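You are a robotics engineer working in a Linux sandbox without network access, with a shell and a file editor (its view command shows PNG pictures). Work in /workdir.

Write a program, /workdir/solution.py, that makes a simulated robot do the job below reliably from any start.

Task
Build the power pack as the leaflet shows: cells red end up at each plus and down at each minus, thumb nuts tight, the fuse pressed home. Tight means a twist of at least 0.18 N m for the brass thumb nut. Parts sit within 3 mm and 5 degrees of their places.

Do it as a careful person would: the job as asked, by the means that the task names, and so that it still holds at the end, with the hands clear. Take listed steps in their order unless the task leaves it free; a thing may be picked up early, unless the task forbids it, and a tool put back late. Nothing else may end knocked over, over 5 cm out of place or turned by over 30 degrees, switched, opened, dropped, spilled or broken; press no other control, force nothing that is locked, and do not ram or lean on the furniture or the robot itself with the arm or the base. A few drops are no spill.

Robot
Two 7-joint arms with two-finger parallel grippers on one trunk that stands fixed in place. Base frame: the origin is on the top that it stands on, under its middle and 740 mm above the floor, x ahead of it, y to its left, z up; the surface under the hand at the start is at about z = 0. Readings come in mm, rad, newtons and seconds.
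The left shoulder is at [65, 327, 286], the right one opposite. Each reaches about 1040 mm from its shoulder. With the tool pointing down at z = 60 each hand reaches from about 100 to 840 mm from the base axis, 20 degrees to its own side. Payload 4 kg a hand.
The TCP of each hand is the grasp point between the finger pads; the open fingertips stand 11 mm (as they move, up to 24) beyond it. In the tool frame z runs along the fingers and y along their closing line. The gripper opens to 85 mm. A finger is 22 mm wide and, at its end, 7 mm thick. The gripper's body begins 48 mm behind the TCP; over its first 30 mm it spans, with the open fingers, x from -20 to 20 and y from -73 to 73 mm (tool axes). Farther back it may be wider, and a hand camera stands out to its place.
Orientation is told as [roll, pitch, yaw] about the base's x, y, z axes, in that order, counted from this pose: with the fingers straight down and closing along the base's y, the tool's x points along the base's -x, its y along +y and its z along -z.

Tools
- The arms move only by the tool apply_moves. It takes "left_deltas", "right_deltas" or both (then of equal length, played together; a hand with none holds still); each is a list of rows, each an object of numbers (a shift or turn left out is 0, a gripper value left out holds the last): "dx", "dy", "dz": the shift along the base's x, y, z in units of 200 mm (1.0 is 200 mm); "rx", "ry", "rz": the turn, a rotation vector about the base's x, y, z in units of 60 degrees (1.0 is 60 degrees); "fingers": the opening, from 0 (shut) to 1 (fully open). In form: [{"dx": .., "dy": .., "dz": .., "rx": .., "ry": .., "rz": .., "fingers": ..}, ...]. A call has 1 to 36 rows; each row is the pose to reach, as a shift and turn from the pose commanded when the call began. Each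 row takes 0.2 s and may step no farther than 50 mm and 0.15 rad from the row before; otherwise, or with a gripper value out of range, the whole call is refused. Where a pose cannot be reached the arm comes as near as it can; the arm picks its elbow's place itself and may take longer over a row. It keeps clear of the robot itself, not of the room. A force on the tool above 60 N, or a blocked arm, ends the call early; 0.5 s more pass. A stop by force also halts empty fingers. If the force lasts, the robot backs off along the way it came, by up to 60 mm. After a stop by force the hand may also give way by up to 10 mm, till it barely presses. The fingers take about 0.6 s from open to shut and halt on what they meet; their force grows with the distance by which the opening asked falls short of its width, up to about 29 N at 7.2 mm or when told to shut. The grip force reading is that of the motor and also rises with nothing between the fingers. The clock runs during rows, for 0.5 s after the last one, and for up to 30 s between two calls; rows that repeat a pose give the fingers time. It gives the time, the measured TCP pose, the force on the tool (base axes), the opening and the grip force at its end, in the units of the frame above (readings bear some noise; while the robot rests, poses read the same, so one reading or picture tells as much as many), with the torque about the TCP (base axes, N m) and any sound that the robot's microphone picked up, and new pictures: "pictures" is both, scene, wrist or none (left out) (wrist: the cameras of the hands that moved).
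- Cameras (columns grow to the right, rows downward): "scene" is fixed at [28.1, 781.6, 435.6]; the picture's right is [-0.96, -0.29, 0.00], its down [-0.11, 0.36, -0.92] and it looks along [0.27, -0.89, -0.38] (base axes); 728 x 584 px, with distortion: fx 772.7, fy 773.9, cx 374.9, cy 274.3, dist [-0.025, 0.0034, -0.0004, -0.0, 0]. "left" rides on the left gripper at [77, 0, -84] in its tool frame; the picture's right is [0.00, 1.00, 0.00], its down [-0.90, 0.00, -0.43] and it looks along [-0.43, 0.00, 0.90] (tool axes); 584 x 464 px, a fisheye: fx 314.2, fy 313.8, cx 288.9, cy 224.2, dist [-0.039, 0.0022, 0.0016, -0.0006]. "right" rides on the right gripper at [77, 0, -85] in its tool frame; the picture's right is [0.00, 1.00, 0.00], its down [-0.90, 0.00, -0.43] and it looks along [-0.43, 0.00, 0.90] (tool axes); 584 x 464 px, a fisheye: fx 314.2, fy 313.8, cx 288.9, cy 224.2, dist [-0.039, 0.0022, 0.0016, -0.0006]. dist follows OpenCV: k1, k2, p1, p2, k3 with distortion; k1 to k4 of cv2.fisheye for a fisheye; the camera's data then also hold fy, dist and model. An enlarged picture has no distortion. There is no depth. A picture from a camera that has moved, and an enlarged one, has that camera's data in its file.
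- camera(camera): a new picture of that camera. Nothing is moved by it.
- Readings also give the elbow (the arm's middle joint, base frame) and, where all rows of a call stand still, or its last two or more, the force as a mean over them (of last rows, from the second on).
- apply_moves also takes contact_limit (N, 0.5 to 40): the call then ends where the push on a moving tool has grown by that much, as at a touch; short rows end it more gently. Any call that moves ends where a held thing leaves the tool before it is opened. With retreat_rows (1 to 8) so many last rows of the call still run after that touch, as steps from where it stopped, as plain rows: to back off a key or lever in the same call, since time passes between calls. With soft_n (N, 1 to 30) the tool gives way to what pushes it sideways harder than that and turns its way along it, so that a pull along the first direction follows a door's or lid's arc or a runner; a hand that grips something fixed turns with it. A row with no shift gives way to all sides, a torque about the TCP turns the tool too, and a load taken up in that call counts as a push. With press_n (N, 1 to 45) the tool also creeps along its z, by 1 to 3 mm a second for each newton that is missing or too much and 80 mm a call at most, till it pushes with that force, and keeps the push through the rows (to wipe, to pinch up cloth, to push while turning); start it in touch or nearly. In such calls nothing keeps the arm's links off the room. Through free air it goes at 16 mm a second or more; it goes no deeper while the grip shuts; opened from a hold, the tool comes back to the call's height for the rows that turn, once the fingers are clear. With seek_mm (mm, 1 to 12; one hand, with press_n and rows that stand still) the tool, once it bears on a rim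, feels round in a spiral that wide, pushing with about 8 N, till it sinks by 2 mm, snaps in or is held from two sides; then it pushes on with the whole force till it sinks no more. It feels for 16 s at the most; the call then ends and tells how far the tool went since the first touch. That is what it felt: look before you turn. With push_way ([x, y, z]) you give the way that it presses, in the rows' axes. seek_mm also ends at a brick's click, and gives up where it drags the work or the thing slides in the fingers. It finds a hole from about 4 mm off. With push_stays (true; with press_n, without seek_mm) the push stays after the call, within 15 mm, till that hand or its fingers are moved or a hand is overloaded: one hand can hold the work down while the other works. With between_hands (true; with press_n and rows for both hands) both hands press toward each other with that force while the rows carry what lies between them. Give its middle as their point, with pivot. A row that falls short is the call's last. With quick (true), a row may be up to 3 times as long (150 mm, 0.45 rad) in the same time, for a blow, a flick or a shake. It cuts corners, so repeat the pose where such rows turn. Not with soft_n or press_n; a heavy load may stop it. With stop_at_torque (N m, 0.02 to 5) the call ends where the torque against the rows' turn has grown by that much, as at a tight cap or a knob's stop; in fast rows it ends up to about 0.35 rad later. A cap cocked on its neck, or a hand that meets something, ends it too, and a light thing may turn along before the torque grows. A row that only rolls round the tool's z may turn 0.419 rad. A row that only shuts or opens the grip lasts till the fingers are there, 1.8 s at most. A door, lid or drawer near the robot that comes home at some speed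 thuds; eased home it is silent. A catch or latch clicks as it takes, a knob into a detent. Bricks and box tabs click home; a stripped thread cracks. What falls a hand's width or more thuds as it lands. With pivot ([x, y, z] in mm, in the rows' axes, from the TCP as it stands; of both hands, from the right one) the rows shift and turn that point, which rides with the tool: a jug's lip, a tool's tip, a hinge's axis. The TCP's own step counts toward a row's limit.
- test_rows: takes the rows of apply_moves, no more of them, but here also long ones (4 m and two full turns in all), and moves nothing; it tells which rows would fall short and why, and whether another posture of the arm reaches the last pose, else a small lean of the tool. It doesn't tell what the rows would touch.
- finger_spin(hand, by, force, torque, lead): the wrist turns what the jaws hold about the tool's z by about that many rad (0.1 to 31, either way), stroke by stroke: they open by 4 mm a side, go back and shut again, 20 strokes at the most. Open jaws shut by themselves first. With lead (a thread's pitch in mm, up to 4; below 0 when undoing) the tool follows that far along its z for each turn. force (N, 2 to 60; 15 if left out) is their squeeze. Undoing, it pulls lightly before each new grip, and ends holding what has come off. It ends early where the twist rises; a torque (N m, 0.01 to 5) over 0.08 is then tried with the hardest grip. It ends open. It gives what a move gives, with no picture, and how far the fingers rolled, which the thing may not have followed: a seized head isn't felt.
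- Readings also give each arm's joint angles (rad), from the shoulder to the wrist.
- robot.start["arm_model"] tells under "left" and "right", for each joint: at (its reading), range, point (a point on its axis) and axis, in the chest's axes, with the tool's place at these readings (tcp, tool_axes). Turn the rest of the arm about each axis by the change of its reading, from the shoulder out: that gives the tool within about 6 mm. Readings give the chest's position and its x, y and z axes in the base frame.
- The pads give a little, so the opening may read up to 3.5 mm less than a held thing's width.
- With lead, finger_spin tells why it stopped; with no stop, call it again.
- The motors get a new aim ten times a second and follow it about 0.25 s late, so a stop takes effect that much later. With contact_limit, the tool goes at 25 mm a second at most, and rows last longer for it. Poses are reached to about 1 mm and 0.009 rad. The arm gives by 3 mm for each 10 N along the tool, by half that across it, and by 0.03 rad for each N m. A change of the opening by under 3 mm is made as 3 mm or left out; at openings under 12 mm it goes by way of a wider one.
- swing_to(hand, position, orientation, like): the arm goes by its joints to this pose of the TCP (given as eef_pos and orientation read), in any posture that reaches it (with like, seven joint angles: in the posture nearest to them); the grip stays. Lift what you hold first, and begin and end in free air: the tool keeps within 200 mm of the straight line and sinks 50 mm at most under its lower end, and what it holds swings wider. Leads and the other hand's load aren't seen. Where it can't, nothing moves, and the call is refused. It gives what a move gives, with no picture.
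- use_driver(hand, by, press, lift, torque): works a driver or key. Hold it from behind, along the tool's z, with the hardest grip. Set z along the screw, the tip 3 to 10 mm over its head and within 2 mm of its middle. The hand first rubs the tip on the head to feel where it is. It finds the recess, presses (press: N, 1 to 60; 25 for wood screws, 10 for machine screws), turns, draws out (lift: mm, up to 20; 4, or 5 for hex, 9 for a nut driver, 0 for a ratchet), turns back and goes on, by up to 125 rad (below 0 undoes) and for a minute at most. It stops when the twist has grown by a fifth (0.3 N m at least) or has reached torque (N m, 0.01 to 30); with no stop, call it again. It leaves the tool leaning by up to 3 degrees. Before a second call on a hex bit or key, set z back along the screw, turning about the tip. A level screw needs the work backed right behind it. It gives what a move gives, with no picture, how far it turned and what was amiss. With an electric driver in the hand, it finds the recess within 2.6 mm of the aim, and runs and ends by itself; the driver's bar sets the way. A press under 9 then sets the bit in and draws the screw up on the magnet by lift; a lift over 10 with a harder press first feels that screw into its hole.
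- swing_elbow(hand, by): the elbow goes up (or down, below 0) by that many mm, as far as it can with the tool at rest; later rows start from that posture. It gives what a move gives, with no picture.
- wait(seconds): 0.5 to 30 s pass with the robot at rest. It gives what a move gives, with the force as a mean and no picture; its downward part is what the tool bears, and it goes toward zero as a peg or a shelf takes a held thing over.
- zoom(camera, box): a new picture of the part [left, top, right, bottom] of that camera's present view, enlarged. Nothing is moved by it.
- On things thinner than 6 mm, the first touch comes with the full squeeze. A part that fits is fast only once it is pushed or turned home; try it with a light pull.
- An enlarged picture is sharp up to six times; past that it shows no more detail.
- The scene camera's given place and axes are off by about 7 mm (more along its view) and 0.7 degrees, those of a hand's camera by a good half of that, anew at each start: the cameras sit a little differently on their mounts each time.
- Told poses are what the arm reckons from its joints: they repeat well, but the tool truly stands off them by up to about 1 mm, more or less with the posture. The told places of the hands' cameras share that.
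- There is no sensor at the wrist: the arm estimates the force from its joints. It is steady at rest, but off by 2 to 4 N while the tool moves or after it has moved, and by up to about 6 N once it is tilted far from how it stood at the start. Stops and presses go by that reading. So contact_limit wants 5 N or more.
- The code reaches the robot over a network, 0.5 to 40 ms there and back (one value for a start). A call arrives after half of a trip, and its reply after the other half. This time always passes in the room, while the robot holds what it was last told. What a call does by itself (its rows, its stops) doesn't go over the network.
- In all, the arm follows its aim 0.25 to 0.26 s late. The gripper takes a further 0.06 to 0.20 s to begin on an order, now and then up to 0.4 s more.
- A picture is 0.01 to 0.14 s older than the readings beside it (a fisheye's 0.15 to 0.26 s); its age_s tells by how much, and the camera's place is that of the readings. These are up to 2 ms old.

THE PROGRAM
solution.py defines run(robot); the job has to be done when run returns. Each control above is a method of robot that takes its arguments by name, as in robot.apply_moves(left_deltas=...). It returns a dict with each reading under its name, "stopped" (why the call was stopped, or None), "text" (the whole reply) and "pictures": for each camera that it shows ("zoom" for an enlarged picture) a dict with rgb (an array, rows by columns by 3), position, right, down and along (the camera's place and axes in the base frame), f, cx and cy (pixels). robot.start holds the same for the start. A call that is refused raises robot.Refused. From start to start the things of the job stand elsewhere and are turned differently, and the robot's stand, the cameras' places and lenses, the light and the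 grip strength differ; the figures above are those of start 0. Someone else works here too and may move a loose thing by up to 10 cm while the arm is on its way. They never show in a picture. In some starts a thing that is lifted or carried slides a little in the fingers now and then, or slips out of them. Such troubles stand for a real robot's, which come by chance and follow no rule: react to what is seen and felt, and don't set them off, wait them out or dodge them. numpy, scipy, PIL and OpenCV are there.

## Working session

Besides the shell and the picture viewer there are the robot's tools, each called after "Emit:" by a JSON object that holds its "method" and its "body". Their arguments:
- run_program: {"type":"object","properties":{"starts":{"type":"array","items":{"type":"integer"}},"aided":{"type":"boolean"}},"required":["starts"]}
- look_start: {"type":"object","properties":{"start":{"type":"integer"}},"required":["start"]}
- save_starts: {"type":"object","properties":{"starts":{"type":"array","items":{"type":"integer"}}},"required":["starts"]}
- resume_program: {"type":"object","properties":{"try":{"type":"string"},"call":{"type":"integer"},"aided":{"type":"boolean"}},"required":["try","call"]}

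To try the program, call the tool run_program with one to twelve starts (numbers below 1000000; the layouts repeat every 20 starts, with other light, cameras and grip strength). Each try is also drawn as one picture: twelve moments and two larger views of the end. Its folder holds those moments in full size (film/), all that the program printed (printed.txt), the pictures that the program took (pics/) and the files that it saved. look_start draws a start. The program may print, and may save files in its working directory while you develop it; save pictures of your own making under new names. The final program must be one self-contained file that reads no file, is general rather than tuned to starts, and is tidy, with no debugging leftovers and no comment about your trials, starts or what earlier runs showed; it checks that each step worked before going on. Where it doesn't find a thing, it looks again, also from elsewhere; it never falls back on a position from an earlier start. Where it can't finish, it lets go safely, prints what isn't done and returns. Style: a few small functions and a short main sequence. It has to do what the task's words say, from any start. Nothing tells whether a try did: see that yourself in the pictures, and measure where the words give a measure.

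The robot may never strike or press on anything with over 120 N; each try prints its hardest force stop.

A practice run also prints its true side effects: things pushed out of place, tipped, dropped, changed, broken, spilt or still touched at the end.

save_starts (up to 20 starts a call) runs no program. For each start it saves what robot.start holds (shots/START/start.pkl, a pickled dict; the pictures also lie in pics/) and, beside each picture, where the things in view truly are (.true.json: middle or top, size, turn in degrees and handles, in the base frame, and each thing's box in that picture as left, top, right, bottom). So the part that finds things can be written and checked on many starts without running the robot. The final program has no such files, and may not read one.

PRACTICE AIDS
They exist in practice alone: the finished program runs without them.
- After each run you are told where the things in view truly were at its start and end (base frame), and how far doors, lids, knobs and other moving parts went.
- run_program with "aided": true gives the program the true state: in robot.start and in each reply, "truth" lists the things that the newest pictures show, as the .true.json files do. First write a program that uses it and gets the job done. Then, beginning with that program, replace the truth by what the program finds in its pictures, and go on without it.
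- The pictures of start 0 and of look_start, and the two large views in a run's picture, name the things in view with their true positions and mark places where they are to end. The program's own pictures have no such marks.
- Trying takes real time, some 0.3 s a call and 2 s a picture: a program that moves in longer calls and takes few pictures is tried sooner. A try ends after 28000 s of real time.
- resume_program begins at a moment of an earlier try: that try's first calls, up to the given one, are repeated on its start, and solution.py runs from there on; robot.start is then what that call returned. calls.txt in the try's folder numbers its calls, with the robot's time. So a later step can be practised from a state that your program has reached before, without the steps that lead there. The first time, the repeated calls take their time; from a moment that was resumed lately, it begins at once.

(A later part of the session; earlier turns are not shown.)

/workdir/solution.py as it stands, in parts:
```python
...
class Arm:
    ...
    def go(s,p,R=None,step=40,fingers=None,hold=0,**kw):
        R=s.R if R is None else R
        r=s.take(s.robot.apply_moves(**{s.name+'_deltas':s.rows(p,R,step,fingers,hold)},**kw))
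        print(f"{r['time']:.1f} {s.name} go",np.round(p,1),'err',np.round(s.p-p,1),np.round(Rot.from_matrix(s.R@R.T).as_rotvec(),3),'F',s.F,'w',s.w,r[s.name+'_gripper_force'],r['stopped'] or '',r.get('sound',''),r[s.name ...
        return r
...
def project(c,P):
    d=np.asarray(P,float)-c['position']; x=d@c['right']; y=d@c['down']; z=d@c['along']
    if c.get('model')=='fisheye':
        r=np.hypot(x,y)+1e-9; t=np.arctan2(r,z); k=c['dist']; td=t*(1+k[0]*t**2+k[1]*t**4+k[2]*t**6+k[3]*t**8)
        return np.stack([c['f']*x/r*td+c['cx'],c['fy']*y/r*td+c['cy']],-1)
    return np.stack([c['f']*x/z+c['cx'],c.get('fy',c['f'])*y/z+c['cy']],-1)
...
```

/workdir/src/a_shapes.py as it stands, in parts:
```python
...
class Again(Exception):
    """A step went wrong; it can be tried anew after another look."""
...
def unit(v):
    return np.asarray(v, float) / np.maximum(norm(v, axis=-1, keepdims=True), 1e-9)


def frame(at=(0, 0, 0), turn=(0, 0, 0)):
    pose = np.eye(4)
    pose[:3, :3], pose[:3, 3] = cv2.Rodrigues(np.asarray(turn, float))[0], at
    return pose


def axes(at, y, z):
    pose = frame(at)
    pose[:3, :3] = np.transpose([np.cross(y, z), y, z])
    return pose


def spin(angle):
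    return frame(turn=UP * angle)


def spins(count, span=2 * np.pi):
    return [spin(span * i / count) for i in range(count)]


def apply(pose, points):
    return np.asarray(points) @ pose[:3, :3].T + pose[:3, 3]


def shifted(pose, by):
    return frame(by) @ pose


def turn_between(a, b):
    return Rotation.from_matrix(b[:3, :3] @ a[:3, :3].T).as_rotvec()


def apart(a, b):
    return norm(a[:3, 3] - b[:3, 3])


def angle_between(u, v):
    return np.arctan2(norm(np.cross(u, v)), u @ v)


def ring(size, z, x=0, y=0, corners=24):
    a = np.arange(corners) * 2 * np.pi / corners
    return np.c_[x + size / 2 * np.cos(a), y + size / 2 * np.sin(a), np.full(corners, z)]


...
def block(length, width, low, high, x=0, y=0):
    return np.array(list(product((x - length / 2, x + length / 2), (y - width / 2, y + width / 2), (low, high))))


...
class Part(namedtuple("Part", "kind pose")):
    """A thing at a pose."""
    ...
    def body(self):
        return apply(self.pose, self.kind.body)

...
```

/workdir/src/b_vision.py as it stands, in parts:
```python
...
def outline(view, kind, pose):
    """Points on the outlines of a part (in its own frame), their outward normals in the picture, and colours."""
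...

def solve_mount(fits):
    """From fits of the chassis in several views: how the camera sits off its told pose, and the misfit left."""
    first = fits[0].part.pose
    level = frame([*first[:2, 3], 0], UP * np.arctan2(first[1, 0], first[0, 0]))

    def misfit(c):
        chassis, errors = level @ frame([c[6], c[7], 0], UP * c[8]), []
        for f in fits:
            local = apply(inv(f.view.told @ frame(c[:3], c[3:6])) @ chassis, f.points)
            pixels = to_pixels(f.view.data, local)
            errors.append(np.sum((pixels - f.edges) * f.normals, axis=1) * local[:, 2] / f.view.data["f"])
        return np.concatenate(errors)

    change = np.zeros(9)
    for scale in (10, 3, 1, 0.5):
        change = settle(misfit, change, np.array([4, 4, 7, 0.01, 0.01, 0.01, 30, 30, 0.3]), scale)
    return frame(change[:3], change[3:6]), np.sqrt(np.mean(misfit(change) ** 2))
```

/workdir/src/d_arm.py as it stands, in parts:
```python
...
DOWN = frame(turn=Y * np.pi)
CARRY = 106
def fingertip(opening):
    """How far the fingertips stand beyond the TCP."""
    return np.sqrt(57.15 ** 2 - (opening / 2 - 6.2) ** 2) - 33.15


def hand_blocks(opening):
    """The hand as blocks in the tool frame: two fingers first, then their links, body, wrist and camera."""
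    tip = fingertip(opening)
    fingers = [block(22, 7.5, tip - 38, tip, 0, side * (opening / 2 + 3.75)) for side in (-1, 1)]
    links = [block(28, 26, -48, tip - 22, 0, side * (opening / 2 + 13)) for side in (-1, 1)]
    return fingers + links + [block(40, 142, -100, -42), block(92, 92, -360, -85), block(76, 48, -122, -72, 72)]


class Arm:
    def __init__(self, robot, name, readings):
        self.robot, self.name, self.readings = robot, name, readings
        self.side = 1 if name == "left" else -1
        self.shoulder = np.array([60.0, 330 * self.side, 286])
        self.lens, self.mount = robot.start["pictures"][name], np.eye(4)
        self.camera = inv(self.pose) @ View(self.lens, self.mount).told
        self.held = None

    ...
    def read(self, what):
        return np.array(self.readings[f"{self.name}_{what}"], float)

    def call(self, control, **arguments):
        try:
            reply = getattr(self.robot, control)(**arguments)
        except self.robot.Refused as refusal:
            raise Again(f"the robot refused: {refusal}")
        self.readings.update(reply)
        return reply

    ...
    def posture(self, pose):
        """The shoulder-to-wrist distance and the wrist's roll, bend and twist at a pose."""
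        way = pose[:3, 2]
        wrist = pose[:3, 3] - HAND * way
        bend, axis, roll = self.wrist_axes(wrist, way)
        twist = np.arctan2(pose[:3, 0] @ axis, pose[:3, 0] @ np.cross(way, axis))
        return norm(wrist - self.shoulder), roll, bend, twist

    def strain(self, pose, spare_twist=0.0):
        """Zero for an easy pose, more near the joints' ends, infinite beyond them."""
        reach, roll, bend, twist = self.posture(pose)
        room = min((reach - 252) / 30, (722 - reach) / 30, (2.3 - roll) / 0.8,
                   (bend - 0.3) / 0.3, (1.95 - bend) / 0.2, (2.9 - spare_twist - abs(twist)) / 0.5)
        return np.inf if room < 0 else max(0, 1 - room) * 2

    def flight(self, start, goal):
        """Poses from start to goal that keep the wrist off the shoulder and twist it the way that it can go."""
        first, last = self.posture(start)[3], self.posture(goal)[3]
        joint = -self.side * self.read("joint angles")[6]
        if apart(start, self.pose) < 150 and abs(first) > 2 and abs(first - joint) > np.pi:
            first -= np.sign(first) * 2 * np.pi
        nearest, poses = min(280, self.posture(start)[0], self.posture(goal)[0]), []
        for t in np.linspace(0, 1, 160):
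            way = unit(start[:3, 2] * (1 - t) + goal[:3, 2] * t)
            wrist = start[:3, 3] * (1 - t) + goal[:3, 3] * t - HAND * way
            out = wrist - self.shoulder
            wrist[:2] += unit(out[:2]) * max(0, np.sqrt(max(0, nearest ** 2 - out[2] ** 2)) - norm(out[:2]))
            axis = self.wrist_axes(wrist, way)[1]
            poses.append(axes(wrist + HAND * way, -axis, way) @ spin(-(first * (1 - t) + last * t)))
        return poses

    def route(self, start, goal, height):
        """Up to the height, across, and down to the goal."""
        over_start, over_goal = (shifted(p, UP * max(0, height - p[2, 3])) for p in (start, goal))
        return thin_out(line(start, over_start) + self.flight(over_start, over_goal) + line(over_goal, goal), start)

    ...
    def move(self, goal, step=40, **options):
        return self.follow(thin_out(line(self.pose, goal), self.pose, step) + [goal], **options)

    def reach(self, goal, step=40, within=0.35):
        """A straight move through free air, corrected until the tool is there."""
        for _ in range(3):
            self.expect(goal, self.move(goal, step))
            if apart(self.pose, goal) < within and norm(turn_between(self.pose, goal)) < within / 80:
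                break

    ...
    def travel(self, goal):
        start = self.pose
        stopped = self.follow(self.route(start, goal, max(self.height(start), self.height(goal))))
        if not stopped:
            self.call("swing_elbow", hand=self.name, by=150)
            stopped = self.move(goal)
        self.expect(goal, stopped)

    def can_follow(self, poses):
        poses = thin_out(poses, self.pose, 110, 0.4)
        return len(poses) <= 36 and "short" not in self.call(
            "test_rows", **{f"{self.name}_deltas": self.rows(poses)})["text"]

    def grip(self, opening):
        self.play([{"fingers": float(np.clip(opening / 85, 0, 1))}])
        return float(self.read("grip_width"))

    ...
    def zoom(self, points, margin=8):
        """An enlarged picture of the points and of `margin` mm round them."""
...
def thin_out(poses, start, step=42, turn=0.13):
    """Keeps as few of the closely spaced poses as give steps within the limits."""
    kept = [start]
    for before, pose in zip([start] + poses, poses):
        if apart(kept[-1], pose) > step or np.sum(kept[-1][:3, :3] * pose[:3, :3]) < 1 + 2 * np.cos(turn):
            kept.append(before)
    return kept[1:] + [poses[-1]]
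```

```bash
cd /workdir/src && python3 - <<'E'
s=open('d_arm.py').read()
s=s.replace('''    def flight(self, start, goal):
        """Poses from start to goal that keep the wrist off the shoulder and twist it the way that it can go."""
        first, last = self.posture(start)[3], self.posture(goal)[3]
        joint = -self.side * self.read("joint angles")[6]
        if apart(start, self.pose) < 150 and abs(first) > 2 and abs(first - joint) > np.pi:
''','''    def flight(self, start, goal):
        """Poses from start to goal that keep the wrist off the shoulder and twist it the way that it can go."""
        first, last = self.posture(start)[3], self.posture(goal)[3]
        here = norm(start[:2, 3] - self.pose[:2, 3]) < 1
        if here and abs(first + self.side * self.read("joint angles")[6]) > 4:
''')
s=s.replace('''        poses = thin_out(poses, self.pose, 110, 0.4)
        return len(poses) <= 36 and "short" not in self.call(
            "test_rows", **{f"{self.name}_deltas": self.rows(poses)})["text"]
''','''        poses = poses[::-1][::-(-len(poses) // 36)][::-1]
        return "short" not in self.call("test_rows", **{f"{self.name}_deltas": self.rows(poses)})["text"]
''')
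open('d_arm.py','w').write(s)
E
cat > e_plan.py <<'E'


# ---------------------------------------------------------------- choosing a grasp

LEANS = np.radians([0, 10, -10, 20, -20, 30, -30, 42, -42, 50, -50])
PLAY = 12
ROBOT_BODY = np.array([(60, y, z, 52) for y in (-330, 330) for z in range(0, 340, 30)]
                      + [(x, 0, z, 42) for x in (0, 30) for z in (30, 70, 100)]
                      + [(0, 0, z, 25) for z in range(130, 500, 30)], float)
Plan = namedtuple("Plan", "cost arm part grasp goal")


def upright(part):
    return abs(part.pose[2, 2]) > 0.85


def finger_pose(part, across, way):
    """The tool pose that has the pads' bite on the part's middle, or on the half that will be its upper one."""
    tool, tip = axes((0, 0, 0), across, way), fingertip(part.kind.width)
    pad = apply(tool, np.mgrid[-11:12:2, 0:1, tip - 36:tip + 1:2].reshape(3, -1).T)
    middle, low = part.at, part.top - part.kind.depth
    if not upright(part):
        along = part.pose[:3, 2]
        middle, low = middle - along * (along @ way) * np.ptp(part.kind.body[:, 2]) / 5, part.low + 1.2
    pad[:, 2] += low - pad[:, 2].min()
    bite = pad[pad[:, 2] < max(part.top, low + 2)].mean(0)
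    return shifted(tool, [*(middle - bite)[:2], pad[0, 2] - apply(tool, [-11, 0, tip - 36])[2]])


def grasps(part):
    """Every way to take a part: the part, turned so that the fingers close along its y, and the tool pose."""
    for turn in part.kind.grips:
        turned = Part(part.kind, part.pose @ turn)
        x, across, z = turned.pose[:3, :3].T
        if abs(across[2]) < 0.12:
            square = min((x, -x, z, -z), key=lambda v: v[2])
            for side, lean in product((1, -1), LEANS):
                yield turned, finger_pose(turned, across * side, apply(frame(turn=across * lean), square))


def lean_of(tool):
    return angle_between(tool[:3, 2], -UP)


def backed_off(tool, by):
    return tool @ frame((0, 0, -by))


def hover_over(arm, grasp):
    return backed_off(grasp, max(45, (CARRY + 24 - grasp[2, 3]) * np.cos(lean_of(grasp))))


def clearance(tool, opening, balls, leaflet_x):
    """The least gap between the hand and the things round it, the table and the leaflet."""
    blocks = np.array(hand_blocks(opening))
    low, high = blocks.min(1), blocks.max(1)
    centres = apply(inv(tool), balls[:, :3])[:, None]
    gaps = norm(np.maximum(np.maximum(low - centres, centres - high), 0), axis=2) - balls[:, 3:]
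    corners = apply(tool, blocks)
    by_leaflet = corners[(abs(corners[..., 1]) < 290) & (corners[..., 2] < 290)]
    return min(gaps.min(), corners[2:, :, 2].min() - 10,
               np.min(leaflet_x - 15 + 0.7 * by_leaflet[:, 2] - by_leaflet[:, 0], initial=99))


def make_plans(arms, part, goals, balls, leaflet_x, for_screwing=False):
    """The ways to take a part and bring it to one of the goal poses, the best first."""
    def cost(arm, tool, others, spare_twist=0.0):
        total = (lean_of(tool) / 0.35) ** 2 + (np.inf if lean_of(tool) > 0.93 else 0)
        for pose in [tool] + others:
            if total < np.inf:
                total += arm.strain(pose, spare_twist) / 2
        for pose in [tool] + others:
            if total < np.inf:
                gap = clearance(pose, part.kind.width + PLAY, balls, leaflet_x)
                total += np.inf if gap < 0 else max(0, 8 - gap) ** 2 / 12
        return total

    plans, placings = [], {}
    for arm, (turned, grasp) in product(arms, list(grasps(part))):
        hold = inv(turned.pose) @ grasp
        lifted = shifted(grasp, UP * (CARRY - part.low))
        picking = cost(arm, grasp, [backed_off(grasp, 25), hover_over(arm, grasp), lifted])
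        if picking == np.inf:
            continue
        key = (arm.name, *np.round(hold[:3, :3] * 20).ravel())
        if key not in placings:
            placings[key] = [
                np.inf if for_screwing and lean_of(goal @ hold) > 0.05 else
                cost(arm, goal @ hold, [shifted(goal @ hold, UP * 60)], STROKE / 2 * for_screwing) for goal in goals]
        for goal, placing in zip(goals, placings[key]):
            if placing < np.inf:
                twisting = abs(arm.posture(grasp)[3] - arm.posture(goal @ hold)[3])
                plans.append(Plan(picking + placing + twisting / 8 + 0.7 * arm.parked, arm, turned, grasp, goal))
    return sorted(plans, key=lambda plan: plan.cost)
E
cat > f_job.py <<'E'


# ---------------------------------------------------------------- the bench

STROKE = 3 * 2 * np.pi / 14
LEVEL = (6, 6, 5, 0.002, 0.002, 0.2)
TILTED = (6, 6, 6, 0.15, 0.15, 0.2)
IN_HAND = (4, 0.7, 4, 0.01, 0.1, 0.01)
FLIP = frame(turn=X * np.pi)


class Bench:
    """What is known of the things on the table, and the two arms that work there."""

    def __init__(self, robot):
        readings = dict(robot.start)
        self.arms = [Arm(robot, name, readings) for name in ("left", "right")]
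        self.loose, self.fitted, self.chassis, self.leaflet_x = [], [], None, 450

    def pack(self):
        return [self.chassis] + [Part(kind, self.chassis.pose @ seat) for kind, seat in self.fitted]

    def others(self, part=None):
        return [p for p in self.loose + self.pack() if part is None or p.kind is not part.kind or apart(p.pose, part.pose) > 10]

    def hiders(self, arm, part=None):
        return arm.hiders() + [p.body for p in self.others(part) if p.kind is not CHASSIS]

    def park(self, arm):
        if not arm.parked:
            arm.travel(frame((165, 600 * arm.side, 330), UP * -1.9 * arm.side) @ DOWN)
            arm.parked = True

    def call_on(self, arm):
        for other in self.arms:
            if other is not arm:
                self.park(other)
        arm.parked = False

    def calibrate(self, arm):
        """Finds how the hand's camera sits, from views of the chassis all round."""
        self.call_on(arm)
        out = unit([*(self.chassis.at - arm.shoulder)[:2], 0])
        fits = []
        for twist, offset, height in ((-2, -55, 190), (-0.7, 55, 150), (0.7, -55, 150), (2, 55, 190)):
            tool = axes([*self.chassis.at[:2], height], np.cross(UP, -out), -UP) @ spin(twist * arm.side)
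            arm.travel(tool @ frame((-15, offset, 0)))
            fits.append(self.find_chassis(arm))
        arm.mount, misfit = solve_mount(fits)
        print('mount', arm.mount[:3, 3], turn_between(np.eye(4), arm.mount), misfit)
        if misfit > 0.4:
            raise Again("the chassis moved while the camera was measured")

    def find_chassis(self, arm):
        view = arm.zoom(apply(self.chassis.pose, block(140, 64, 4, 50)))
        found = fit(view, self.chassis, (8, 8, 6, 0.01, 0.01, 0.15), 10, self.hiders(arm, self.chassis))
        if found.score < 0.6:
            raise Again("the chassis is not where it was")
        self.chassis = found.part
        return found

    def measure(self, arm, part):
        view, hiders = arm.zoom(part.body), self.hiders(arm, part)
        floor = part.low + 17 if part.kind is CELL and upright(part) else -10
        found = max((fit(view, part, spread, 6, hiders, floor) for spread in (LEVEL, TILTED)),
                    key=lambda f: f.score + 0.1 * (abs(f.part.pose[2, 2]) > 0.9999))
        if found.score < 0.55:
            raise Again(f"the {part.kind.name} is not where it was")
        return found.part

    def measure_held(self, arm):
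        tool, kind = arm.pose, arm.held.kind
        part = Part(kind, tool @ arm.held.pose)
        found = fit(arm.zoom(part.body, 4), part, IN_HAND, 4, arm.hiders()[2:5], basis=tool)
        if found.score < 0.5:
            raise Again(f"the {kind.name} is not in the fingers")
        arm.held = Part(kind, inv(tool) @ found.part.pose)

    def choose(self, part, goals, for_screwing=False):
        balls = np.vstack([ROBOT_BODY] + [p.balls for p in self.others(part)])
        for plan in make_plans(self.arms, part, goals, balls, self.leaflet_x, for_screwing)[:12]:
            arm, hover = plan.arm, hover_over(plan.arm, plan.grasp)
            self.call_on(arm)
            end = plan.goal @ inv(plan.part.pose) @ plan.grasp
            if arm.can_follow(arm.route(arm.pose, hover, 150) + [plan.grasp] * 3 + arm.route(plan.grasp, end, 170) + [end] * 3):
                return plan
        return None

    def pick(self, plan):
        arm, kind = plan.arm, plan.part.kind
        arm.grip(kind.width + PLAY)
        arm.travel(hover_over(arm, plan.grasp))
        part = self.measure(arm, plan.part)
        grasp = part.pose @ inv(plan.part.pose) @ plan.grasp
        arm.reach(backed_off(grasp, (part.top - grasp[2, 3] + 28) / np.cos(lean_of(grasp))))
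        stopped = arm.move(grasp, 10, contact_limit=7)
        arm.reach(grasp)
        width = arm.grip(0)
        arm.held = Part(kind, inv(arm.pose) @ part.pose)
        arm.held.pose[1, 3] = 0
        self.loose = [p for p in self.loose if apart(p.pose, plan.part.pose) > 1]
        arm.move(shifted(arm.pose, UP * 25), 12)
        return arm

    def line_up(self, arm, seat, aside=0):
        """Hovers over a seat, measures the chassis and the held part, and gives the tool pose that seats it."""
        tool = self.chassis.pose @ seat @ inv(arm.held.pose)
        hover = shifted(tool, UP * max(20, arm.height(tool) - tool[2, 3]))
        arm.travel(hover @ frame((0, aside, 0)))
        self.find_chassis(arm)
        if aside:
            arm.reach(hover)
        self.measure_held(arm)
        return self.chassis.pose @ seat @ inv(arm.held.pose)

    def let_go(self, arm):
        arm.grip(arm.held.kind.width + 9)
        arm.held = None
        arm.move(shifted(arm.pose, UP * max(30, CARRY + 24 - arm.pose[2, 3])), 15)

    def install(self, part, seat, turns, entry, aside=0):
        seats = [seat @ turn for turn in turns]
        plan = self.choose(part, [self.chassis.pose @ s for s in seats])
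        seat = inv(self.chassis.pose) @ plan.goal
        arm = self.pick(plan)
        tool = self.line_up(arm, seat, aside)
        arm.reach(shifted(tool, UP * (entry + 3)))
        arm.move(shifted(tool, UP * -1.5), 8, contact_limit=8)
        print('inserted', (arm.pose[:3, 3] - tool[:3, 3]).round(1))
        self.let_go(arm)
        self.fitted.append((part.kind, seat))
        got = self.measure(arm, Part(part.kind, self.chassis.pose @ seat))
        print('seated', (inv(self.chassis.pose) @ got.pose)[:3, 2:].T.round(3))
E
sed -i 's/        self.held = None$/        self.held, self.parked = None, False/' d_arm.py
cat > ../dev/debug.py <<'E'


# ======================= development layer =======================
import time as _time, pickle as _pickle, sys as _sys
np.set_printoptions(suppress=True, precision=2, linewidth=200)
_T = {'t': 0, 'truth': None, 'n': 0, 'pics': [], 'calls': 0}
_call = Arm.call
def _logged(self, control, **a):
    _T['calls'] += 1
    try: r = _call(self, control, **a)
    except Again as e:
        print('  !!', control, e); raise
    if r.get('truth'): _T['truth'] = r['truth']
    if control == 'test_rows':
        if 'short' in r['text']: print('  test_rows', self.name, r['text'][:230])
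    elif 'time' in r:
        rows = a.get(self.name + '_deltas', [])
        opts = {k: v for k, v in a.items() if 'deltas' not in k and k != 'hand'}
        known = ('time', 'left_', 'right_', 'chest')
        extra = [l for l in r['text'].split('\n') if not l.startswith(known)]
        print(f"  #{_T['calls']} {r['time']:.1f} {self.name[0]} {control[:5]} n{len(rows)} {opts or ''} p{self.read('eef_pos')} o{np.degrees(self.read('orientation')).round(1)} F{self.read('force')} M{self.read('moment')} w{self.read('grip_width')}/{self.read('gripper_force')}", *extra)
    return r
Arm.call = _logged
_fit = fit
def fit(view, part, spread, reach=4, hiders=(), floor=-10, basis=np.eye(4)):
    f = _fit(view, part, spread, reach, hiders, floor, basis)
    d = inv(basis)[:3, :3] @ (f.part.at - part.at); w = inv(basis)[:3, :3] @ turn_between(part.pose, f.part.pose)
    _T['n'] += 1
    print(f"  fit{_T['n']} {part.kind.name} s={f.score:.2f} at{f.part.at} d{d} turn{np.degrees(w).round(1)} z{f.part.pose[:3,2]}")
    im = view.data['rgb'][:, :, ::-1].copy()
    try:
        pts = outline(view, part.kind, f.part.pose)[0]
        for u in view.project(apply(f.part.pose, pts)): cv2.circle(im, tuple(int(np.clip(x, -999, 999) * 16) for x in u), 14, (0, 0, 255), -1, cv2.LINE_AA, 4)
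        if f.edges is not None:
            for u in f.edges: cv2.circle(im, tuple(int(x * 16) for x in u), 16, (0, 255, 0), -1, cv2.LINE_AA, 4)
    except Exception as e: print('draw', e)
    cv2.imwrite(f"fit{_T['n']:03d}.jpg", im)
    return f
def _truth_parts(truth):
    out = []
    for t in truth:
        c = np.array(t['centre'], float); yaw = np.radians(t['yaw']); n = t['name']
        if 'chassis' in n: out.append(Part(CHASSIS, frame([c[0], c[1], 0], UP * yaw)))
        elif n == 'pack cell' and t['tilt'] in (0, 180): out.append(Part(CELL, frame(c - [0, 0, .5]) @ (FLIP if t['tilt'] else np.eye(4))))
        elif 'tube' in n: out.append(Part(TUBE, frame(c)))
        elif 'plate' in n: out.append(Part(PLATE, frame([c[0], c[1], c[2] - 4], UP * yaw)))
        elif 'nut' in n: out.append(Part(NUT, frame(c + [0, 0, 2])))
        elif 'fuse' in n:
            P = frame(c, UP * yaw) @ frame(turn=X * np.radians(t['tilt'])) @ spin(np.pi / 2) @ frame((0, 0, 4.6))
            out.append(Part(FUSE, P))
    return out
E
cat > ../dev/exp1.py <<'E'
def run(robot):
    b = Bench(robot)
    parts = _truth_parts(robot.start['truth'])
    b.chassis = [p for p in parts if p.kind is CHASSIS][0]; b.loose = [p for p in parts if p.kind is not CHASSIS]
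    for arm in b.arms[::-1]: b.calibrate(arm)
    for up, cols in ((1, COLUMNS[::2]), (-1, COLUMNS[1::2])):
        for x, y in product(cols, ROWS):
            part = max((p for p in b.loose if p.kind is CELL and p.pose[2, 2] * up > .9), key=lambda p: p.at[0])
            print('CELL', x, y, part.at)
            b.install(part, frame((x, y, 7.8 + 32.5)) @ (np.eye(4) if up > 0 else FLIP), spins(12), 19.5)
    for x in STUDS:
        part = [p for p in b.loose if p.kind is TUBE][0]; print('TUBE')
        b.install(part, frame((x, 0, 4 + 34.3)), spins(12), STUD_TOP - 4)
    part = [p for p in b.loose if p.kind is PLATE][0]; print('PLATE')
    b.install(part, frame((0, 0, PLATE_TOP)), [np.eye(4)], STUD_TOP - PLATE_TOP + 4, 75)
E
cat > ../dev/build.sh <<'E'
#!/bin/bash
# build.sh [extra files]: concatenates the sources (and the development files given) into solution.py
cd /workdir; cat src/[a-z]_*.py > solution.py
for f in "$@"; do cat dev/$f >> solution.py; done
python3 -m py_compile solution.py && wc -l solution.py; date
E
chmod +x ../dev/build.sh; ../dev/build.sh debug.py exp1.py
```

```text
794 solution.py
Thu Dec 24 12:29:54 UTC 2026
```

Emit:
{"method": "run_program", "body": {"starts": [8], "aided": true}}

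```text
start 8: the program crashed; ended at 31 s after 17 calls; force stops 0; side effects: none; picture: runs/006_start8/film.png
truly, at the start (base frame, mm): power pack chassis middle [367.0, -23.0, 45.0], turned -69.0 degrees; pack cell middle [224.0, 274.0, 41.0], turned 28.0 degrees; pack cell middle [258.0, 218.0, 41.0], turned -85.0 degrees; pack cell middle [302.0, 292.0, 41.0], turned -85.0 degrees; pack cell middle [307.0, 222.0, 41.0], turned -85.0 degrees; pack cell middle [352.0, 296.0, 41.0], turned -85.0 degrees; pack cell middle [357.0, 226.0, 41.0], turned -85.0 degrees; pack cell middle [402.0, 300.0, 41.0], turned -85.0 degrees; pack cell middle [407.0, 230.0, 41.0], turned -85.0 degrees; contact plate middle [430.0, -266.0, 28.0], turned -90.0 degrees; spacer tube middle [335.0, -216.0, 42.0], turned -90.0 degrees; spacer tube middle [335.0, -316.0, 42.0], turned -90.0 degrees; brass thumb nut middle [228.0, -156.0, 16.0], turned -133.0 degrees; brass thumb nut middle [236.0, -316.0, 16.0], turned -100.0 degrees; yellow fuse middle [210.0, -264.0, 13.0], turned -142.0 degrees; power pack leaflet middle [602.0, 20.0, 133.0], turned -90.0 degrees
truly, at the end (base frame, mm): power pack chassis middle [367.0, -23.0, 45.0], turned -69.0 degrees; pack cell middle [224.0, 274.0, 41.0], turned 28.0 degrees; pack cell middle [258.0, 218.0, 41.0], turned -85.0 degrees; pack cell middle [302.0, 292.0, 41.0], turned -85.0 degrees; pack cell middle [307.0, 222.0, 41.0], turned -85.0 degrees; pack cell middle [352.0, 296.0, 41.0], turned -85.0 degrees; pack cell middle [357.0, 226.0, 41.0], turned -85.0 degrees; pack cell middle [402.0, 300.0, 41.0], turned -85.0 degrees; pack cell middle [407.0, 230.0, 41.0], turned -85.0 degrees; contact plate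 middle [430.0, -266.0, 28.0], turned -90.0 degrees; spacer tube middle [335.0, -216.0, 42.0], turned -90.0 degrees; spacer tube middle [335.0, -316.0, 42.0], turned -90.0 degrees; brass thumb nut middle [228.0, -156.0, 16.0], turned -133.0 degrees; brass thumb nut middle [236.0, -316.0, 16.0], turned -100.0 degrees; yellow fuse middle [210.0, -264.0, 13.0], turned -142.0 degrees; pack parts board middle [335.0, -266.0, 14.0], turned -90.0 degrees
.3/0.0 right joints allow a turn about the tool's z of: [1.92, -5.934]
  #7 20.4 r swing n0 {'by': 150} p[413.3   9.8 190.2] o[  0.1   0.3 110.5] F[-1.5 -0.4  0.6] M[ 0.   -0.37  0.04] w85.3/0.0 right hand out of reach, approached as far as the arm can: row 1
  #8 21.3 r apply n2  p[413.3   9.8 190.3] o[  0.1   0.3 110.5] F[-1.5 -0.2  0.5] M[-0.02 -0.36  0.05] w85.3/0.0 right joints allow a turn about the tool's z of: [1.92, -5.934]
  fit1 chassis s=0.98 at[363.71 -14.63  -7.6 ] d[-3.29  8.37 -7.6 ] turn[ 0.2 -0.   0.3] z[-0. -0.  1.]
  #10 24.1 r apply n11  p[353.  -70.4 149.7] o[  -0.2   -0.2 -175.1] F[0.4 1.8 0.5] M[-0.22  0.28 -0.08] w85.3/0.1 right joints allow a turn about the tool's z of: [3.665, -4.887]
  #11 24.9 r swing n0 {'by': 150} p[353.1 -70.5 149.7] o[  -0.2   -0.3 -175.2] F[0.3 1.9 0. ] M[-0.21  0.29 -0.08] w85.3/0.0 right hand out of reach, approached as far as the arm can: row 1
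  #12 25.9 r apply n2  p[354.2 -70.3 149.8] o[  -0.2   -0.3 -175.2] F[-0.5  2.7  0.2] M[-0.44  0.1  -0.06] w85.3/0.0 right joints allow a turn about the tool's z of: [3.665, -4.887]
  fit2 chassis s=0.94 at[357.63 -22.18  -7.57] d[-6.08 -7.55  0.02] turn[-0.1  0.1 -0. ] z[ 0. -0.  1.]
  #14 28.9 r apply n12  p[301.7 -32.7 149.7] o[  0.5   0.3 -94.7] F[0.6 0.  0.1] M[ 0.05  0.03 -0.09] w85.3/0.1 right joints allow a turn about the tool's z of: [4.887, -3.665]
  #15 30.2 r swing n0 {'by': 150} p[300.9 -32.7 150.3] o[  0.5   0.2 -94.8] F[-0.6 -0.2  0.6] M[ 0.01 -0.13 -0.07] w85.3/0.1 right hand out of reach, approached as far as the arm can: row 1
  #16 31.1 r apply n2  p[302.  -32.5 150.1] o[  0.    0.1 -94.8] F[-1.5  0.  -0.2] M[-0.03 -0.25 -0.03] w85.3/0.1 right joints allow a turn about the tool's z of: [4.887, -3.665]
  fit3 chassis s=0.49 at[360.2  -19.42  -7.77] d[ 2.57  2.76 -0.2 ] turn[-0.1  0.1  0. ] z[0. 0. 1.]
Traceback (most recent call last):
  File "solution.py", line 784, in run
    for arm in b.arms[::-1]: b.calibrate(arm)
                             ~~~~~~~~~~~^^^^^
  File "solution.py", line 643, in calibrate
    fits.append(self.find_chassis(arm))
                ~~~~~~~~~~~~~~~~~^^^^^
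  File "solution.py", line 653, in find_chassis
    raise Again("the chassis is not where it was")
<run_path>.Again: the chassis is not where it was
```

```bash
cd /workdir/src && python3 - <<'E'
s=open('b_vision.py').read()
s=s.replace('''def solve_mount(fits):''','''def search(view, guesses, enough, *arguments, **options):
    """Fits from one guess after another, until a fit is good enough; gives the best."""
    best = None
    for guess in guesses:
        found = fit(view, guess, *arguments, **options)
        best = found if best is None or found.score > best.score else best
        if best.score > enough:
            break
    return best


def around(part, distance):
    return [part] + [Part(part.kind, shifted(part.pose, by)) for by in ring(2 * distance, 0, corners=6)]


def solve_mount(fits):''')
open('b_vision.py','w').write(s)
s=open('f_job.py').read()
s=s.replace('''            fits.append(self.find_chassis(arm))
        arm.mount, misfit = solve_mount(fits)
''','''            fits.append(self.find_chassis(arm))
            arm.mount, misfit = solve_mount(fits)
''')
s=s.replace('''fit(view, self.chassis, (8, 8, 6, 0.01, 0.01, 0.15), 10, self.hiders(arm, self.chassis))''','''search(view, around(self.chassis, 9), 0.8, (8, 8, 6, 0.01, 0.01, 0.15), 8, self.hiders(arm, self.chassis))''')
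open('f_job.py','w').write(s)
s=open('../dev/debug.py').read()
s=s.replace("_call = Arm.call","""import builtins as _b
_log = open('log.txt', 'w', buffering=1)
def print(*a, **k): _b.print(*a, file=_log, **k)
_call = Arm.call""")
s=s.replace("if not l.startswith(known)]","if not l.startswith(known) and 'joints allow' not in l]\n        if control == 'swing_elbow': extra = [self.read('joint angles'), self.read('elbow')]")
open('../dev/debug.py','w').write(s)
E
../dev/build.sh debug.py exp1.py
```

```text
813 solution.py
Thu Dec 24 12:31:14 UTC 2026
```

Emit:
{"method": "run_program", "body": {"starts": [8], "aided": true}}

```text
start 8: the program crashed; ended at 342 s after 284 calls; force stops 0; side effects: none; picture: runs/007_start8/film.png
truly, at the start (base frame, mm): power pack chassis middle [367.0, -23.0, 45.0], turned -69.0 degrees; pack cell middle [224.0, 274.0, 41.0], turned 28.0 degrees; pack cell middle [258.0, 218.0, 41.0], turned -85.0 degrees; pack cell middle [302.0, 292.0, 41.0], turned -85.0 degrees; pack cell middle [307.0, 222.0, 41.0], turned -85.0 degrees; pack cell middle [352.0, 296.0, 41.0], turned -85.0 degrees; pack cell middle [357.0, 226.0, 41.0], turned -85.0 degrees; pack cell middle [402.0, 300.0, 41.0], turned -85.0 degrees; pack cell middle [407.0, 230.0, 41.0], turned -85.0 degrees; contact plate middle [430.0, -266.0, 28.0], turned -90.0 degrees; spacer tube middle [335.0, -216.0, 42.0], turned -90.0 degrees; spacer tube middle [335.0, -316.0, 42.0], turned -90.0 degrees; brass thumb nut middle [228.0, -156.0, 16.0], turned -133.0 degrees; brass thumb nut middle [236.0, -316.0, 16.0], turned -100.0 degrees; yellow fuse middle [210.0, -264.0, 13.0], turned -142.0 degrees; power pack leaflet middle [602.0, 20.0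, 133.0], turned -90.0 degrees
truly, at the end (base frame, mm): power pack chassis middle [367.0, -23.0, 45.0], turned -69.0 degrees; pack cell middle [388.0, -28.0, 40.0], turned -4.0 degrees; pack cell middle [398.0, -51.0, 40.0], turned -111.0 degrees; pack cell middle [364.0, -64.0, 40.0], turned -109.0 degrees; pack cell middle [380.0, -4.0, 40.0], turned -111.0 degrees; pack cell middle [355.0, -41.0, 40.0], turned -140.0 degrees; pack cell middle [371.0, 18.0, 40.0], turned -110.0 degrees; pack cell middle [346.0, -17.0, 40.0], turned 159.0 degrees; pack cell middle [338.0, 6.0, 40.0], turned -124.0 degrees; contact plate middle [430.0, -266.0, 28.0], turned -90.0 degrees; spacer tube middle [343.0, 40.0, 38.0], turned -71.0 degrees; spacer tube middle [335.0, -316.0, 42.0], turned -90.0 degrees; brass thumb nut middle [228.0, -156.0, 16.0], turned -133.0 degrees; brass thumb nut middle [236.0, -316.0, 16.0], turned -100.0 degrees; yellow fuse middle [210.0, -264.0, 13.0], turned -142.0 degrees; pack cells board middle [330.0, 259.0, 12.0], turned -85.0 degrees
Traceback (most recent call last):
  File "solution.py", line 811, in run
    b.install(part, frame((x, 0, 4 + 34.3)), spins(12), STUD_TOP - 4)
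    ~~~~~~~~~^^^^^^^^^^^^^^^^^^^^^^^^^^^^^^^^^^^^^^^^^^^^^^^^^^^^^^^^
  File "solution.py", line 742, in install
    got = self.measure(arm, Part(part.kind, self.chassis.pose @ seat))
  File "solution.py", line 678, in measure
    raise Again(f"the {part.kind.name} is not where it was")
<run_path>.Again: the spacer tube is not where it was
```

```bash
cd /workdir; d=$(ls -d runs/* | tail -1); grep -n -v "apply\|swing" $d/log.txt | cut -c1-170 | head -90; awk '/^CELL/{n++} n==1' $d/log.txt | cut -c1-200
```

```text
9:  fit1 chassis s=0.98 at[363.58 -14.8   -7.36] d[-3.42  8.2  -7.36] turn[ 0.2 -0.   0.3] z[-0. -0.  1.]
13:  fit2 chassis s=0.94 at[360.53 -21.98  -0.45] d[-3.05 -7.18  6.92] turn[-0.1 -0.  -0. ] z[-0. -0.  1.]
17:  fit3 chassis s=1.00 at[366.02 -22.41  -0.38] d[ 5.5  -0.43  0.06] turn[0.1 0.2 0. ] z[ 0. -0.  1.]
21:  fit4 chassis s=0.99 at[366.18 -22.61  -0.39] d[ 0.15 -0.2  -0.01] turn[-0.1 -0.1 -0. ] z[ 0. -0.  1.]
22:mount [ 1.3  -2.92 -9.68] [ 0. -0.  0.] 0.13303990295386733
29:  fit5 chassis s=1.00 at[372.81 -27.25  -2.14] d[ 6.64 -4.65 -1.74] turn[ 0.3 -0.5 -0.1] z[-0.01 -0.01  1.  ]
33:  fit6 chassis s=0.41 at[367.7  -27.15  -0.61] d[-5.12  0.1   1.53] turn[-0.3  0.1 -0.1] z[-0.01 -0.    1.  ]
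34:  fit7 chassis s=0.36 at[376.8  -23.61  -0.67] d[-5.01  3.64  1.46] turn[-0.4  0.3 -0.1] z[-0. -0.  1.]
35:  fit8 chassis s=0.34 at[376.8  -23.61  -0.66] d[-0.51 -4.15  1.47] turn[-0.4  0.2 -0.1] z[-0. -0.  1.]
36:  fit9 chassis s=0.97 at[364.74 -28.37  -0.49] d[-3.58 -8.91  1.64] turn[-0.4  0.4  0. ] z[-0.  0.  1.]
40:  fit10 chassis s=0.97 at[366.93 -24.35  -0.1 ] d[2.19 4.02 0.39] turn[ 0.   0.1 -0.2] z[ 0. -0.  1.]
44:  fit11 chassis s=0.99 at[367.59 -23.97  -0.66] d[ 0.67  0.38 -0.56] turn[0.1 0.2 0.3] z[ 0. -0.  1.]
45:mount [-4.02 -0.67 -2.64] [-0.   -0.01 -0.  ] 0.13780832314978977
46:CELL -37.5 -18 [407.  230.   40.5]
51:  fit12 cell s=0.88 at[407.3  228.99  42.6 ] d[ 0.3  -1.01  2.1 ] turn[-0.  -0.  -1.9] z[-0.  0.  1.]
52:  fit13 cell s=0.89 at[407.59 228.84  42.53] d[ 0.59 -1.16  2.03] turn[-0.3 -0.6 -0.7] z[-0.01  0.01  1.  ]
65:  fit14 chassis s=1.00 at[367.58 -24.08  -0.1 ] d[-0.02 -0.12  0.56] turn[-0.1 -0.2 -0. ] z[ 0. -0.  1.]
66:  fit15 cell s=0.82 at[337.84   3.93 137.84] d[ 0.16 -0.07  1.1 ] turn[ 1.2 -0.6 -0. ] z[-0.01 -0.02  1.  ]
71:inserted [0.2 0.1 0. ]
74:  fit16 cell s=0.92 at[338.07   3.67  41.21] d[ 0.84 -0.67  0.99] turn[-0.   0.  -0.7] z[0. 0. 1.]
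75:  fit17 cell s=0.90 at[338.12   3.54  41.16] d[ 0.88 -0.8   0.94] turn[-0.3 -0.1 -0.2] z[-0.    0.01  1.  ]
76:seated [[ -0.     0.     1.  ]
77: [-36.57 -17.47  41.29]]
78:CELL -37.5 18 [357.  226.   40.5]
83:  fit18 cell s=0.94 at[357.61 224.88  41.95] d[ 0.61 -1.12  1.45] turn[ 0.  -0.   1.2] z[-0. -0.  1.]
84:  fit19 cell s=0.95 at[358.2 225.1  41.8] d[ 1.2 -0.9  1.3] turn[ 0.5 -1.4  2.1] z[-0.02 -0.01  1.  ]
97:  fit20 chassis s=0.98 at[367.25 -24.    -0.1 ] d[-0.32  0.08  0.  ] turn[ 0.3 -0.3 -0.1] z[-0.   -0.01  1.  ]
98:  fit21 cell s=0.79 at[371.29  16.36 138.64] d[0.67 0.94 0.1 ] turn[ 1.5 -0.2 -0.2] z[-0.   -0.02  1.  ]
102:inserted [ 0.4 -0.4  0. ]
105:  fit22 cell s=0.93 at[371.25  16.75  40.7 ] d[ 0.91 -0.5   0.26] turn[-0.1 -0.  -5. ] z[-0. -0.  1.]
106:  fit23 cell s=0.94 at[371.51  16.64  40.63] d[ 1.18 -0.61  0.19] turn[-0.3 -0.6 -1.8] z[-0.02  0.    1.  ]
107:seated [[ -0.     0.     1.  ]
108: [-36.71  18.67  40.56]]
109:CELL 12.5 -18 [352.  296.   40.5]
114:  fit24 cell s=0.95 at[352.03 294.86  42.36] d[ 0.03 -1.14  1.86] turn[0.  0.  0.8] z[ 0. -0.  1.]
115:  fit25 cell s=0.95 at[352.37 295.26  42.16] d[ 0.37 -0.74  1.66] turn[ 1.  -0.9  1.2] z[-0.02 -0.02  1.  ]
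128:  fit26 chassis s=0.99 at[367.47 -24.1   -0.36] d[ 0.22 -0.09 -0.26] turn[-0.2  0.   0. ] z[-0. -0.  1.]
129:  fit27 cell s=0.86 at[355.66 -42.95 138.23] d[0.48 0.73 0.56] turn[ 1.6  0.3 -0.3] z[-0.01 -0.04  1.  ]
134:inserted [ 0.1 -0.2 -0.4]
137:  fit28 cell s=1.00 at[355.92 -42.94  40.68] d[ 0.83 -0.59  0.82] turn[-0.  -0.  -2.2] z[-0. -0.  1.]
138:  fit29 cell s=1.00 at[356.12 -42.97  40.64] d[ 1.04 -0.62  0.78] turn[-0.1 -0.5 -1. ] z[-0.01 -0.    1.  ]
139:seated [[ -0.     0.     1.  ]
140: [ 13.35 -17.43  41.12]]
141:CELL 12.5 18 [224.  274.   40.5]
145:  test_rows right right hand would fall short: row 15, 16, 17, 18, 19, 20, 21, 22, 23, 24, 25, 26, 27, 28, 29, 30, 31, 32 (row 15: the arm would meet the robot's body
150:  fit30 cell s=0.98 at[222.91 275.02  41.56] d[-1.09  1.02  1.06] turn[ 0.1  0.  -6.8] z[ 0. -0.  1.]
151:  fit31 cell s=0.99 at[223.68 275.51  41.96] d[-0.32  1.51  1.46] turn[ 0.9 -1.  -0.4] z[-0.02 -0.01  1.  ]
162:  fit32 chassis s=1.00 at[365.77 -22.08  -0.24] d[-1.7   2.02  0.12] turn[ 0.1  0.  -0.1] z[-0. -0.  1.]
163:  fit33 cell s=0.73 at[387.14 -28.61 138.19] d[-1.23 -0.12  0.98] turn[-1.3  0.   0. ] z[0.   0.02 1.  ]
168:inserted [-0.5 -0.1 -0.8]
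171:  fit34 cell s=0.94 at[387.09 -28.    41.06] d[ 0.12 -0.61  0.96] turn[-0.   0.   4.7] z[-0. -0.  1.]
172:  fit35 cell s=0.95 at[387.39 -28.1   40.97] d[ 0.42 -0.71  0.87] turn[-0.3 -0.7  4.1] z[-0.01  0.    1.  ]
173:seated [[-0.01 -0.01  1.  ]
174: [13.31 18.14 41.17]]
175:CELL -12.5 -18 [402.  300.   40.5]
180:  fit36 cell s=0.89 at[400.54 300.93  43.48] d[-1.46  0.93  2.98] turn[0.  0.  1.5] z[-0.  0. -1.]
181:  fit37 cell s=0.84 at[400.61 301.08  43.5 ] d[-1.39  1.08  3.  ] turn[ 0.3 -0.1  0.8] z[ 0.    0.01 -1.  ]
194:  fit38 chassis s=0.98 at[365.86 -21.81  -0.27] d[ 0.09  0.27 -0.03] turn[-0.1  0.1  0. ] z[-0. -0.  1.]
195:  fit39 cell s=0.68 at[342.69 -16.17 138.  ] d[-1.15  1.42  0.47] turn[-0.6 -0.4 -0.1] z[-0.01  0.01 -1.  ]
200:inserted [ 0.2 -0.1  1.7]
203:  fit40 cell s=0.85 at[344.75 -17.25  41.91] d[ 0.25 -0.58  1.9 ] turn[-0.   0.   0.9] z[ 0.  0. -1.]
204:  fit41 cell s=0.85 at[344.75 -17.26  41.95] d[ 0.25 -0.58  1.94] turn[0.  0.  0.9] z[ 0.  0. -1.]
205:seated [[ -0.    -0.    -1.  ]
206: [-11.87 -17.98  42.2 ]]
207:CELL -12.5 18 [307.  222.   40.5]
212:  fit42 cell s=0.90 at[306.69 221.96  44.12] d[-0.31 -0.04  3.62] turn[-0.   0.   1.4] z[-0. -0. -1.]
213:  fit43 cell s=0.89 at[306.82 221.82  44.27] d[-0.18 -0.18  3.77] turn[-0.2 -0.1  0.2] z[ 0. -0. -1.]
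225:  fit44 chassis s=1.00 at[366.23 -22.13  -0.11] d[ 0.38 -0.32  0.16] turn[ 0.  -0.  -0.1] z[-0. -0.  1.]
226:  fit45 cell s=0.72 at[377.09  -4.43 137.06] d[-0.02  1.02  1.66] turn[ 0.7 -0.7  0. ] z[ 0.01  0.02 -1.  ]
231:inserted [ 0.1 -0.3  1.4]
234:  fit46 cell s=0.97 at[378.39  -4.8   42.13] d[-0.07 -0.75  1.89] turn[-0.   0.   1.5] z[ 0.  0. -1.]
235:  fit47 cell s=0.97 at[378.39  -4.91  42.22] d[-0.07 -0.86  1.99] turn[-0.1  0.1 -0. ] z[ 0. -0. -1.]
236:seated [[  0.    -0.    -1.  ]
237: [-11.72  17.63  42.29]]
238:CELL 37.5 -18 [302.  292.   40.5]
243:  fit48 cell s=0.89 at[300.8  292.31  43.68] d[-1.2   0.31  3.18] turn[ 0.  -0.   1.3] z[ 0.  0. -1.]
244:  fit49 cell s=0.89 at[300.92 292.21  43.94] d[-1.08  0.21  3.44] turn[ 0.1 -0.1 -1.5] z[ 0.  0. -1.]
257:  fit50 chassis s=0.98 at[365.9  -22.12   0.02] d[-0.33  0.01  0.13] turn[-0.1  0.1  0. ] z[-0.  0.  1.]
258:  fit51 cell s=0.65 at[362.48 -65.66 139.98] d[ 1.78  0.68 -1.6 ] turn[ 0.2 -1.9 -0. ] z[-0.01  0.03 -1.  ]
263:inserted [ 0.5 -1.   4.2]
266:  fit52 cell s=0.82 at[362.8  -64.57  42.46] d[ 0.23 -1.    2.13] turn[ 0.  -0.  -0.1] z[ 0. -0. -1.]
267:  fit53 cell s=0.82 at[362.82 -64.59  42.44] d[ 0.25 -1.01  2.11] turn[-0.  -0.   0.2] z[ 0. -0. -1.]
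268:seated [[  0.     0.    -1.  ]
269: [ 38.51 -18.14  42.43]]
270:CELL 37.5 18 [258.  218.   40.5]
275:  fit54 cell s=0.91 at[256.7  218.41  43.63] d[-1.3   0.41  3.13] turn[ 0.  -0.   1.3] z[ 0.  0. -1.]
276:  fit55 cell s=0.90 at[256.79 218.34  43.85] d[-1.21  0.34  3.35] turn[ 0.1 -0.1 -1. ] z[ 0.  0. -1.]
289:  fit56 chassis s=0.99 at[366.56 -21.48  -0.41] d[ 0.66  0.65 -0.43] turn[-0.  -0.1  0. ] z[-0.  0.  1.]
290:  fit57 cell s=0.70 at[395.57 -50.67 137.83] d[0.24 1.   1.3 ] turn[ 0.9 -0.7 -0. ] z[ 0.01  0.02 -1.  ]
295:inserted [ 0.2 -0.9  1.4]
CELL -37.5 -18 [407.  230.   40.5]
  #42 73.0 l apply n1  p[365.6  32.6 190.2] o[ 0.2  0.  16.3] F[-0.4  0.1 -0.6] M[ 0.18 -0.18  0.01] w29.6/0.0
  #43 77.6 l apply n20  p[406.5 230.4 129.6] o[  0.    0.  150.2] F[-0.5 -0.4  0.3] M[ 0.07 -0.26  0.07] w29.9/0.1
  #44 78.4 l swing n0 {'by': 150} p[406.8 230.1 129.8] o[ -0.1   0.  150.1] F[-0.5 -0.5  0.3] M[ 0.09 -0.27  0.07] w29.9/0.0 [ 0.65  0.4   0.49  2.06 -0.27  0.74  0.53] [196.  234.1 673. ]
  #45 79.3 l apply n2  p[406.7 230.1 129.8] o[ -0.1   0.  150.1] F[-0.5 -0.6  0.3] M[ 0.09 -0.28  0.07] w29.9/0.2
  fit12 cell s=0.88 at[407.3  228.99  42.6 ] d[ 0.3  -1.01  2.1 ] turn[-0.  -0.  -1.9] z[-0.  0.  1.]
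  fit13 cell s=0.89 at[407.59 228.84  42.53] d[ 0.59 -1.16  2.03] turn[-0.3 -0.6 -0.7] z[-0.01  0.01  1.  ]
  #47 80.3 l apply n2  p[407.7 229.  103.2] o[ -0.1   0.8 149.5] F[-0.8  0.9  0.9] M[-0.17 -0.35  0.04] w29.6/0.0
  #48 81.2 l apply n2  p[407.7 228.9 103.2] o[ -0.1   0.8 149. ] F[-0.4  0.7  0.9] M[-0.08 -0.2   0.04] w29.6/0.1
  #49 82.2 l apply n2  p[406.5 229.8 103.1] o[  0.3   0.4 149. ] F[ 0.3 -0.2  0.9] M[0.02 0.04 0.07] w29.9/0.1
  #50 83.8 l apply n4 {'contact_limit': 7} p[406.7 229.4  80.9] o[ -0.1   0.8 149.6] F[-0.4  0.7  0.8] M[-0.05 -0.02  0.07] w29.6/0.1
  #51 84.8 l apply n2  p[406.9 228.3  80.9] o[ -0.1   0.8 149.6] F[-1.1  0.8  0.1] M[-0.05 -0.13  0.1 ] w29.9/0.0
  #52 85.7 l apply n2  p[407.1 229.8  80.5] o[ -0.1   0.8 149.1] F[-0.2 -0.5 -0.5] M[ 0.19 -0.07  0.14] w29.9/0.1
  #53 86.6 l apply n2  p[407.7 228.4  81.9] o[  0.3   0.4 149.1] F[-1.4 -0.4 -0.5] M[ 0.14 -0.19  0.1 ] w29.9/0.0
  #54 87.7 l apply n1  p[407.6 228.4  81.9] o[  0.3   0.4 149.1] F[-1.3 -0.4 -0.3] M[ 0.13 -0.17  0.1 ] w18.0/27.9
  #55 89.0 l apply n4  p[407.5 228.9 107.1] o[  0.3   0.5 149.1] F[-0.8  1.  -0.8] M[-0.19 -0.15 -0.03] w18.0/28.4
  #56 91.1 l apply n7  p[338.3   3.4 177.4] o[  0.7  -0.5 111.3] F[-0.6  2.3  0.6] M[-0.13 -0.11  0.04] w18.0/27.5
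  #57 91.9 l swing n0 {'by': 150} p[338.2   3.3 177.3] o[  0.5  -0.6 111.3] F[-1.8  1.   0.1] M[-0.18 -0.41  0.09] w18.0/27.8 [ 1.03  0.43  0.25  1.76 -0.13  0.98  0.47] [156.1 179.  667. ]
  #58 92.8 l apply n2  p[338.4   3.3 178.3] o[  0.5  -0.6 111.3] F[-0.8  1.2  0.6] M[-0.17 -0.25  0.08] w18.0/27.9
  fit14 chassis s=1.00 at[367.58 -24.08  -0.1 ] d[-0.02 -0.12  0.56] turn[-0.1 -0.2 -0. ] z[ 0. -0.  1.]
  fit15 cell s=0.82 at[337.84   3.93 137.84] d[ 0.16 -0.07  1.1 ] turn[ 1.2 -0.6 -0. ] z[-0.01 -0.02  1.  ]
  #61 94.1 l apply n3  p[338.    5.7 102.8] o[  1.4   0.6 110.8] F[ 0.  -0.7 -0.1] M[ 0.2  -0.07  0.01] w18.0/27.9
  #62 95.0 l apply n2  p[338.2   4.1 103.2] o[  1.7   0.1 110.8] F[-1.3  0.3  0.3] M[-0.06 -0.32  0.06] w18.0/27.8
  #63 96.0 l apply n2  p[338.5   4.2 103. ] o[  1.7   0.1 111.3] F[-1.1  0.2  0.6] M[-0.03 -0.22  0.11] w18.0/27.4
  #64 97.8 l apply n5 {'contact_limit': 8} p[338.5   4.7  80.7] o[  1.3   0.5 111.3] F[-0.3  1.2  2.8] M[-0.25 -0.17  0.09] w18.0/27.6
inserted [0.2 0.1 0. ]
  #65 98.7 l apply n1  p[338.2   4.7  79.6] o[  1.3   0.5 110.8] F[-1.7 -0.8  1.3] M[ 0.2  -0.44  0.21] w26.9/0.0
  #66 100.2 l apply n5  p[338.2   5.  130.3] o[  1.3   0.6 110.8] F[-1.4  0.6  0.9] M[-0.11 -0.41 -0.03] w26.9/0.1
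  fit16 cell s=0.92 at[338.07   3.67  41.21] d[ 0.84 -0.67  0.99] turn[-0.   0.  -0.7] z[0. 0. 1.]
  fit17 cell s=0.90 at[338.12   3.54  41.16] d[ 0.88 -0.8   0.94] turn[-0.3 -0.1 -0.2] z[-0.    0.01  1.  ]
seated [[ -0.     0.     1.  ]
 [-36.57 -17.47  41.29]]
```

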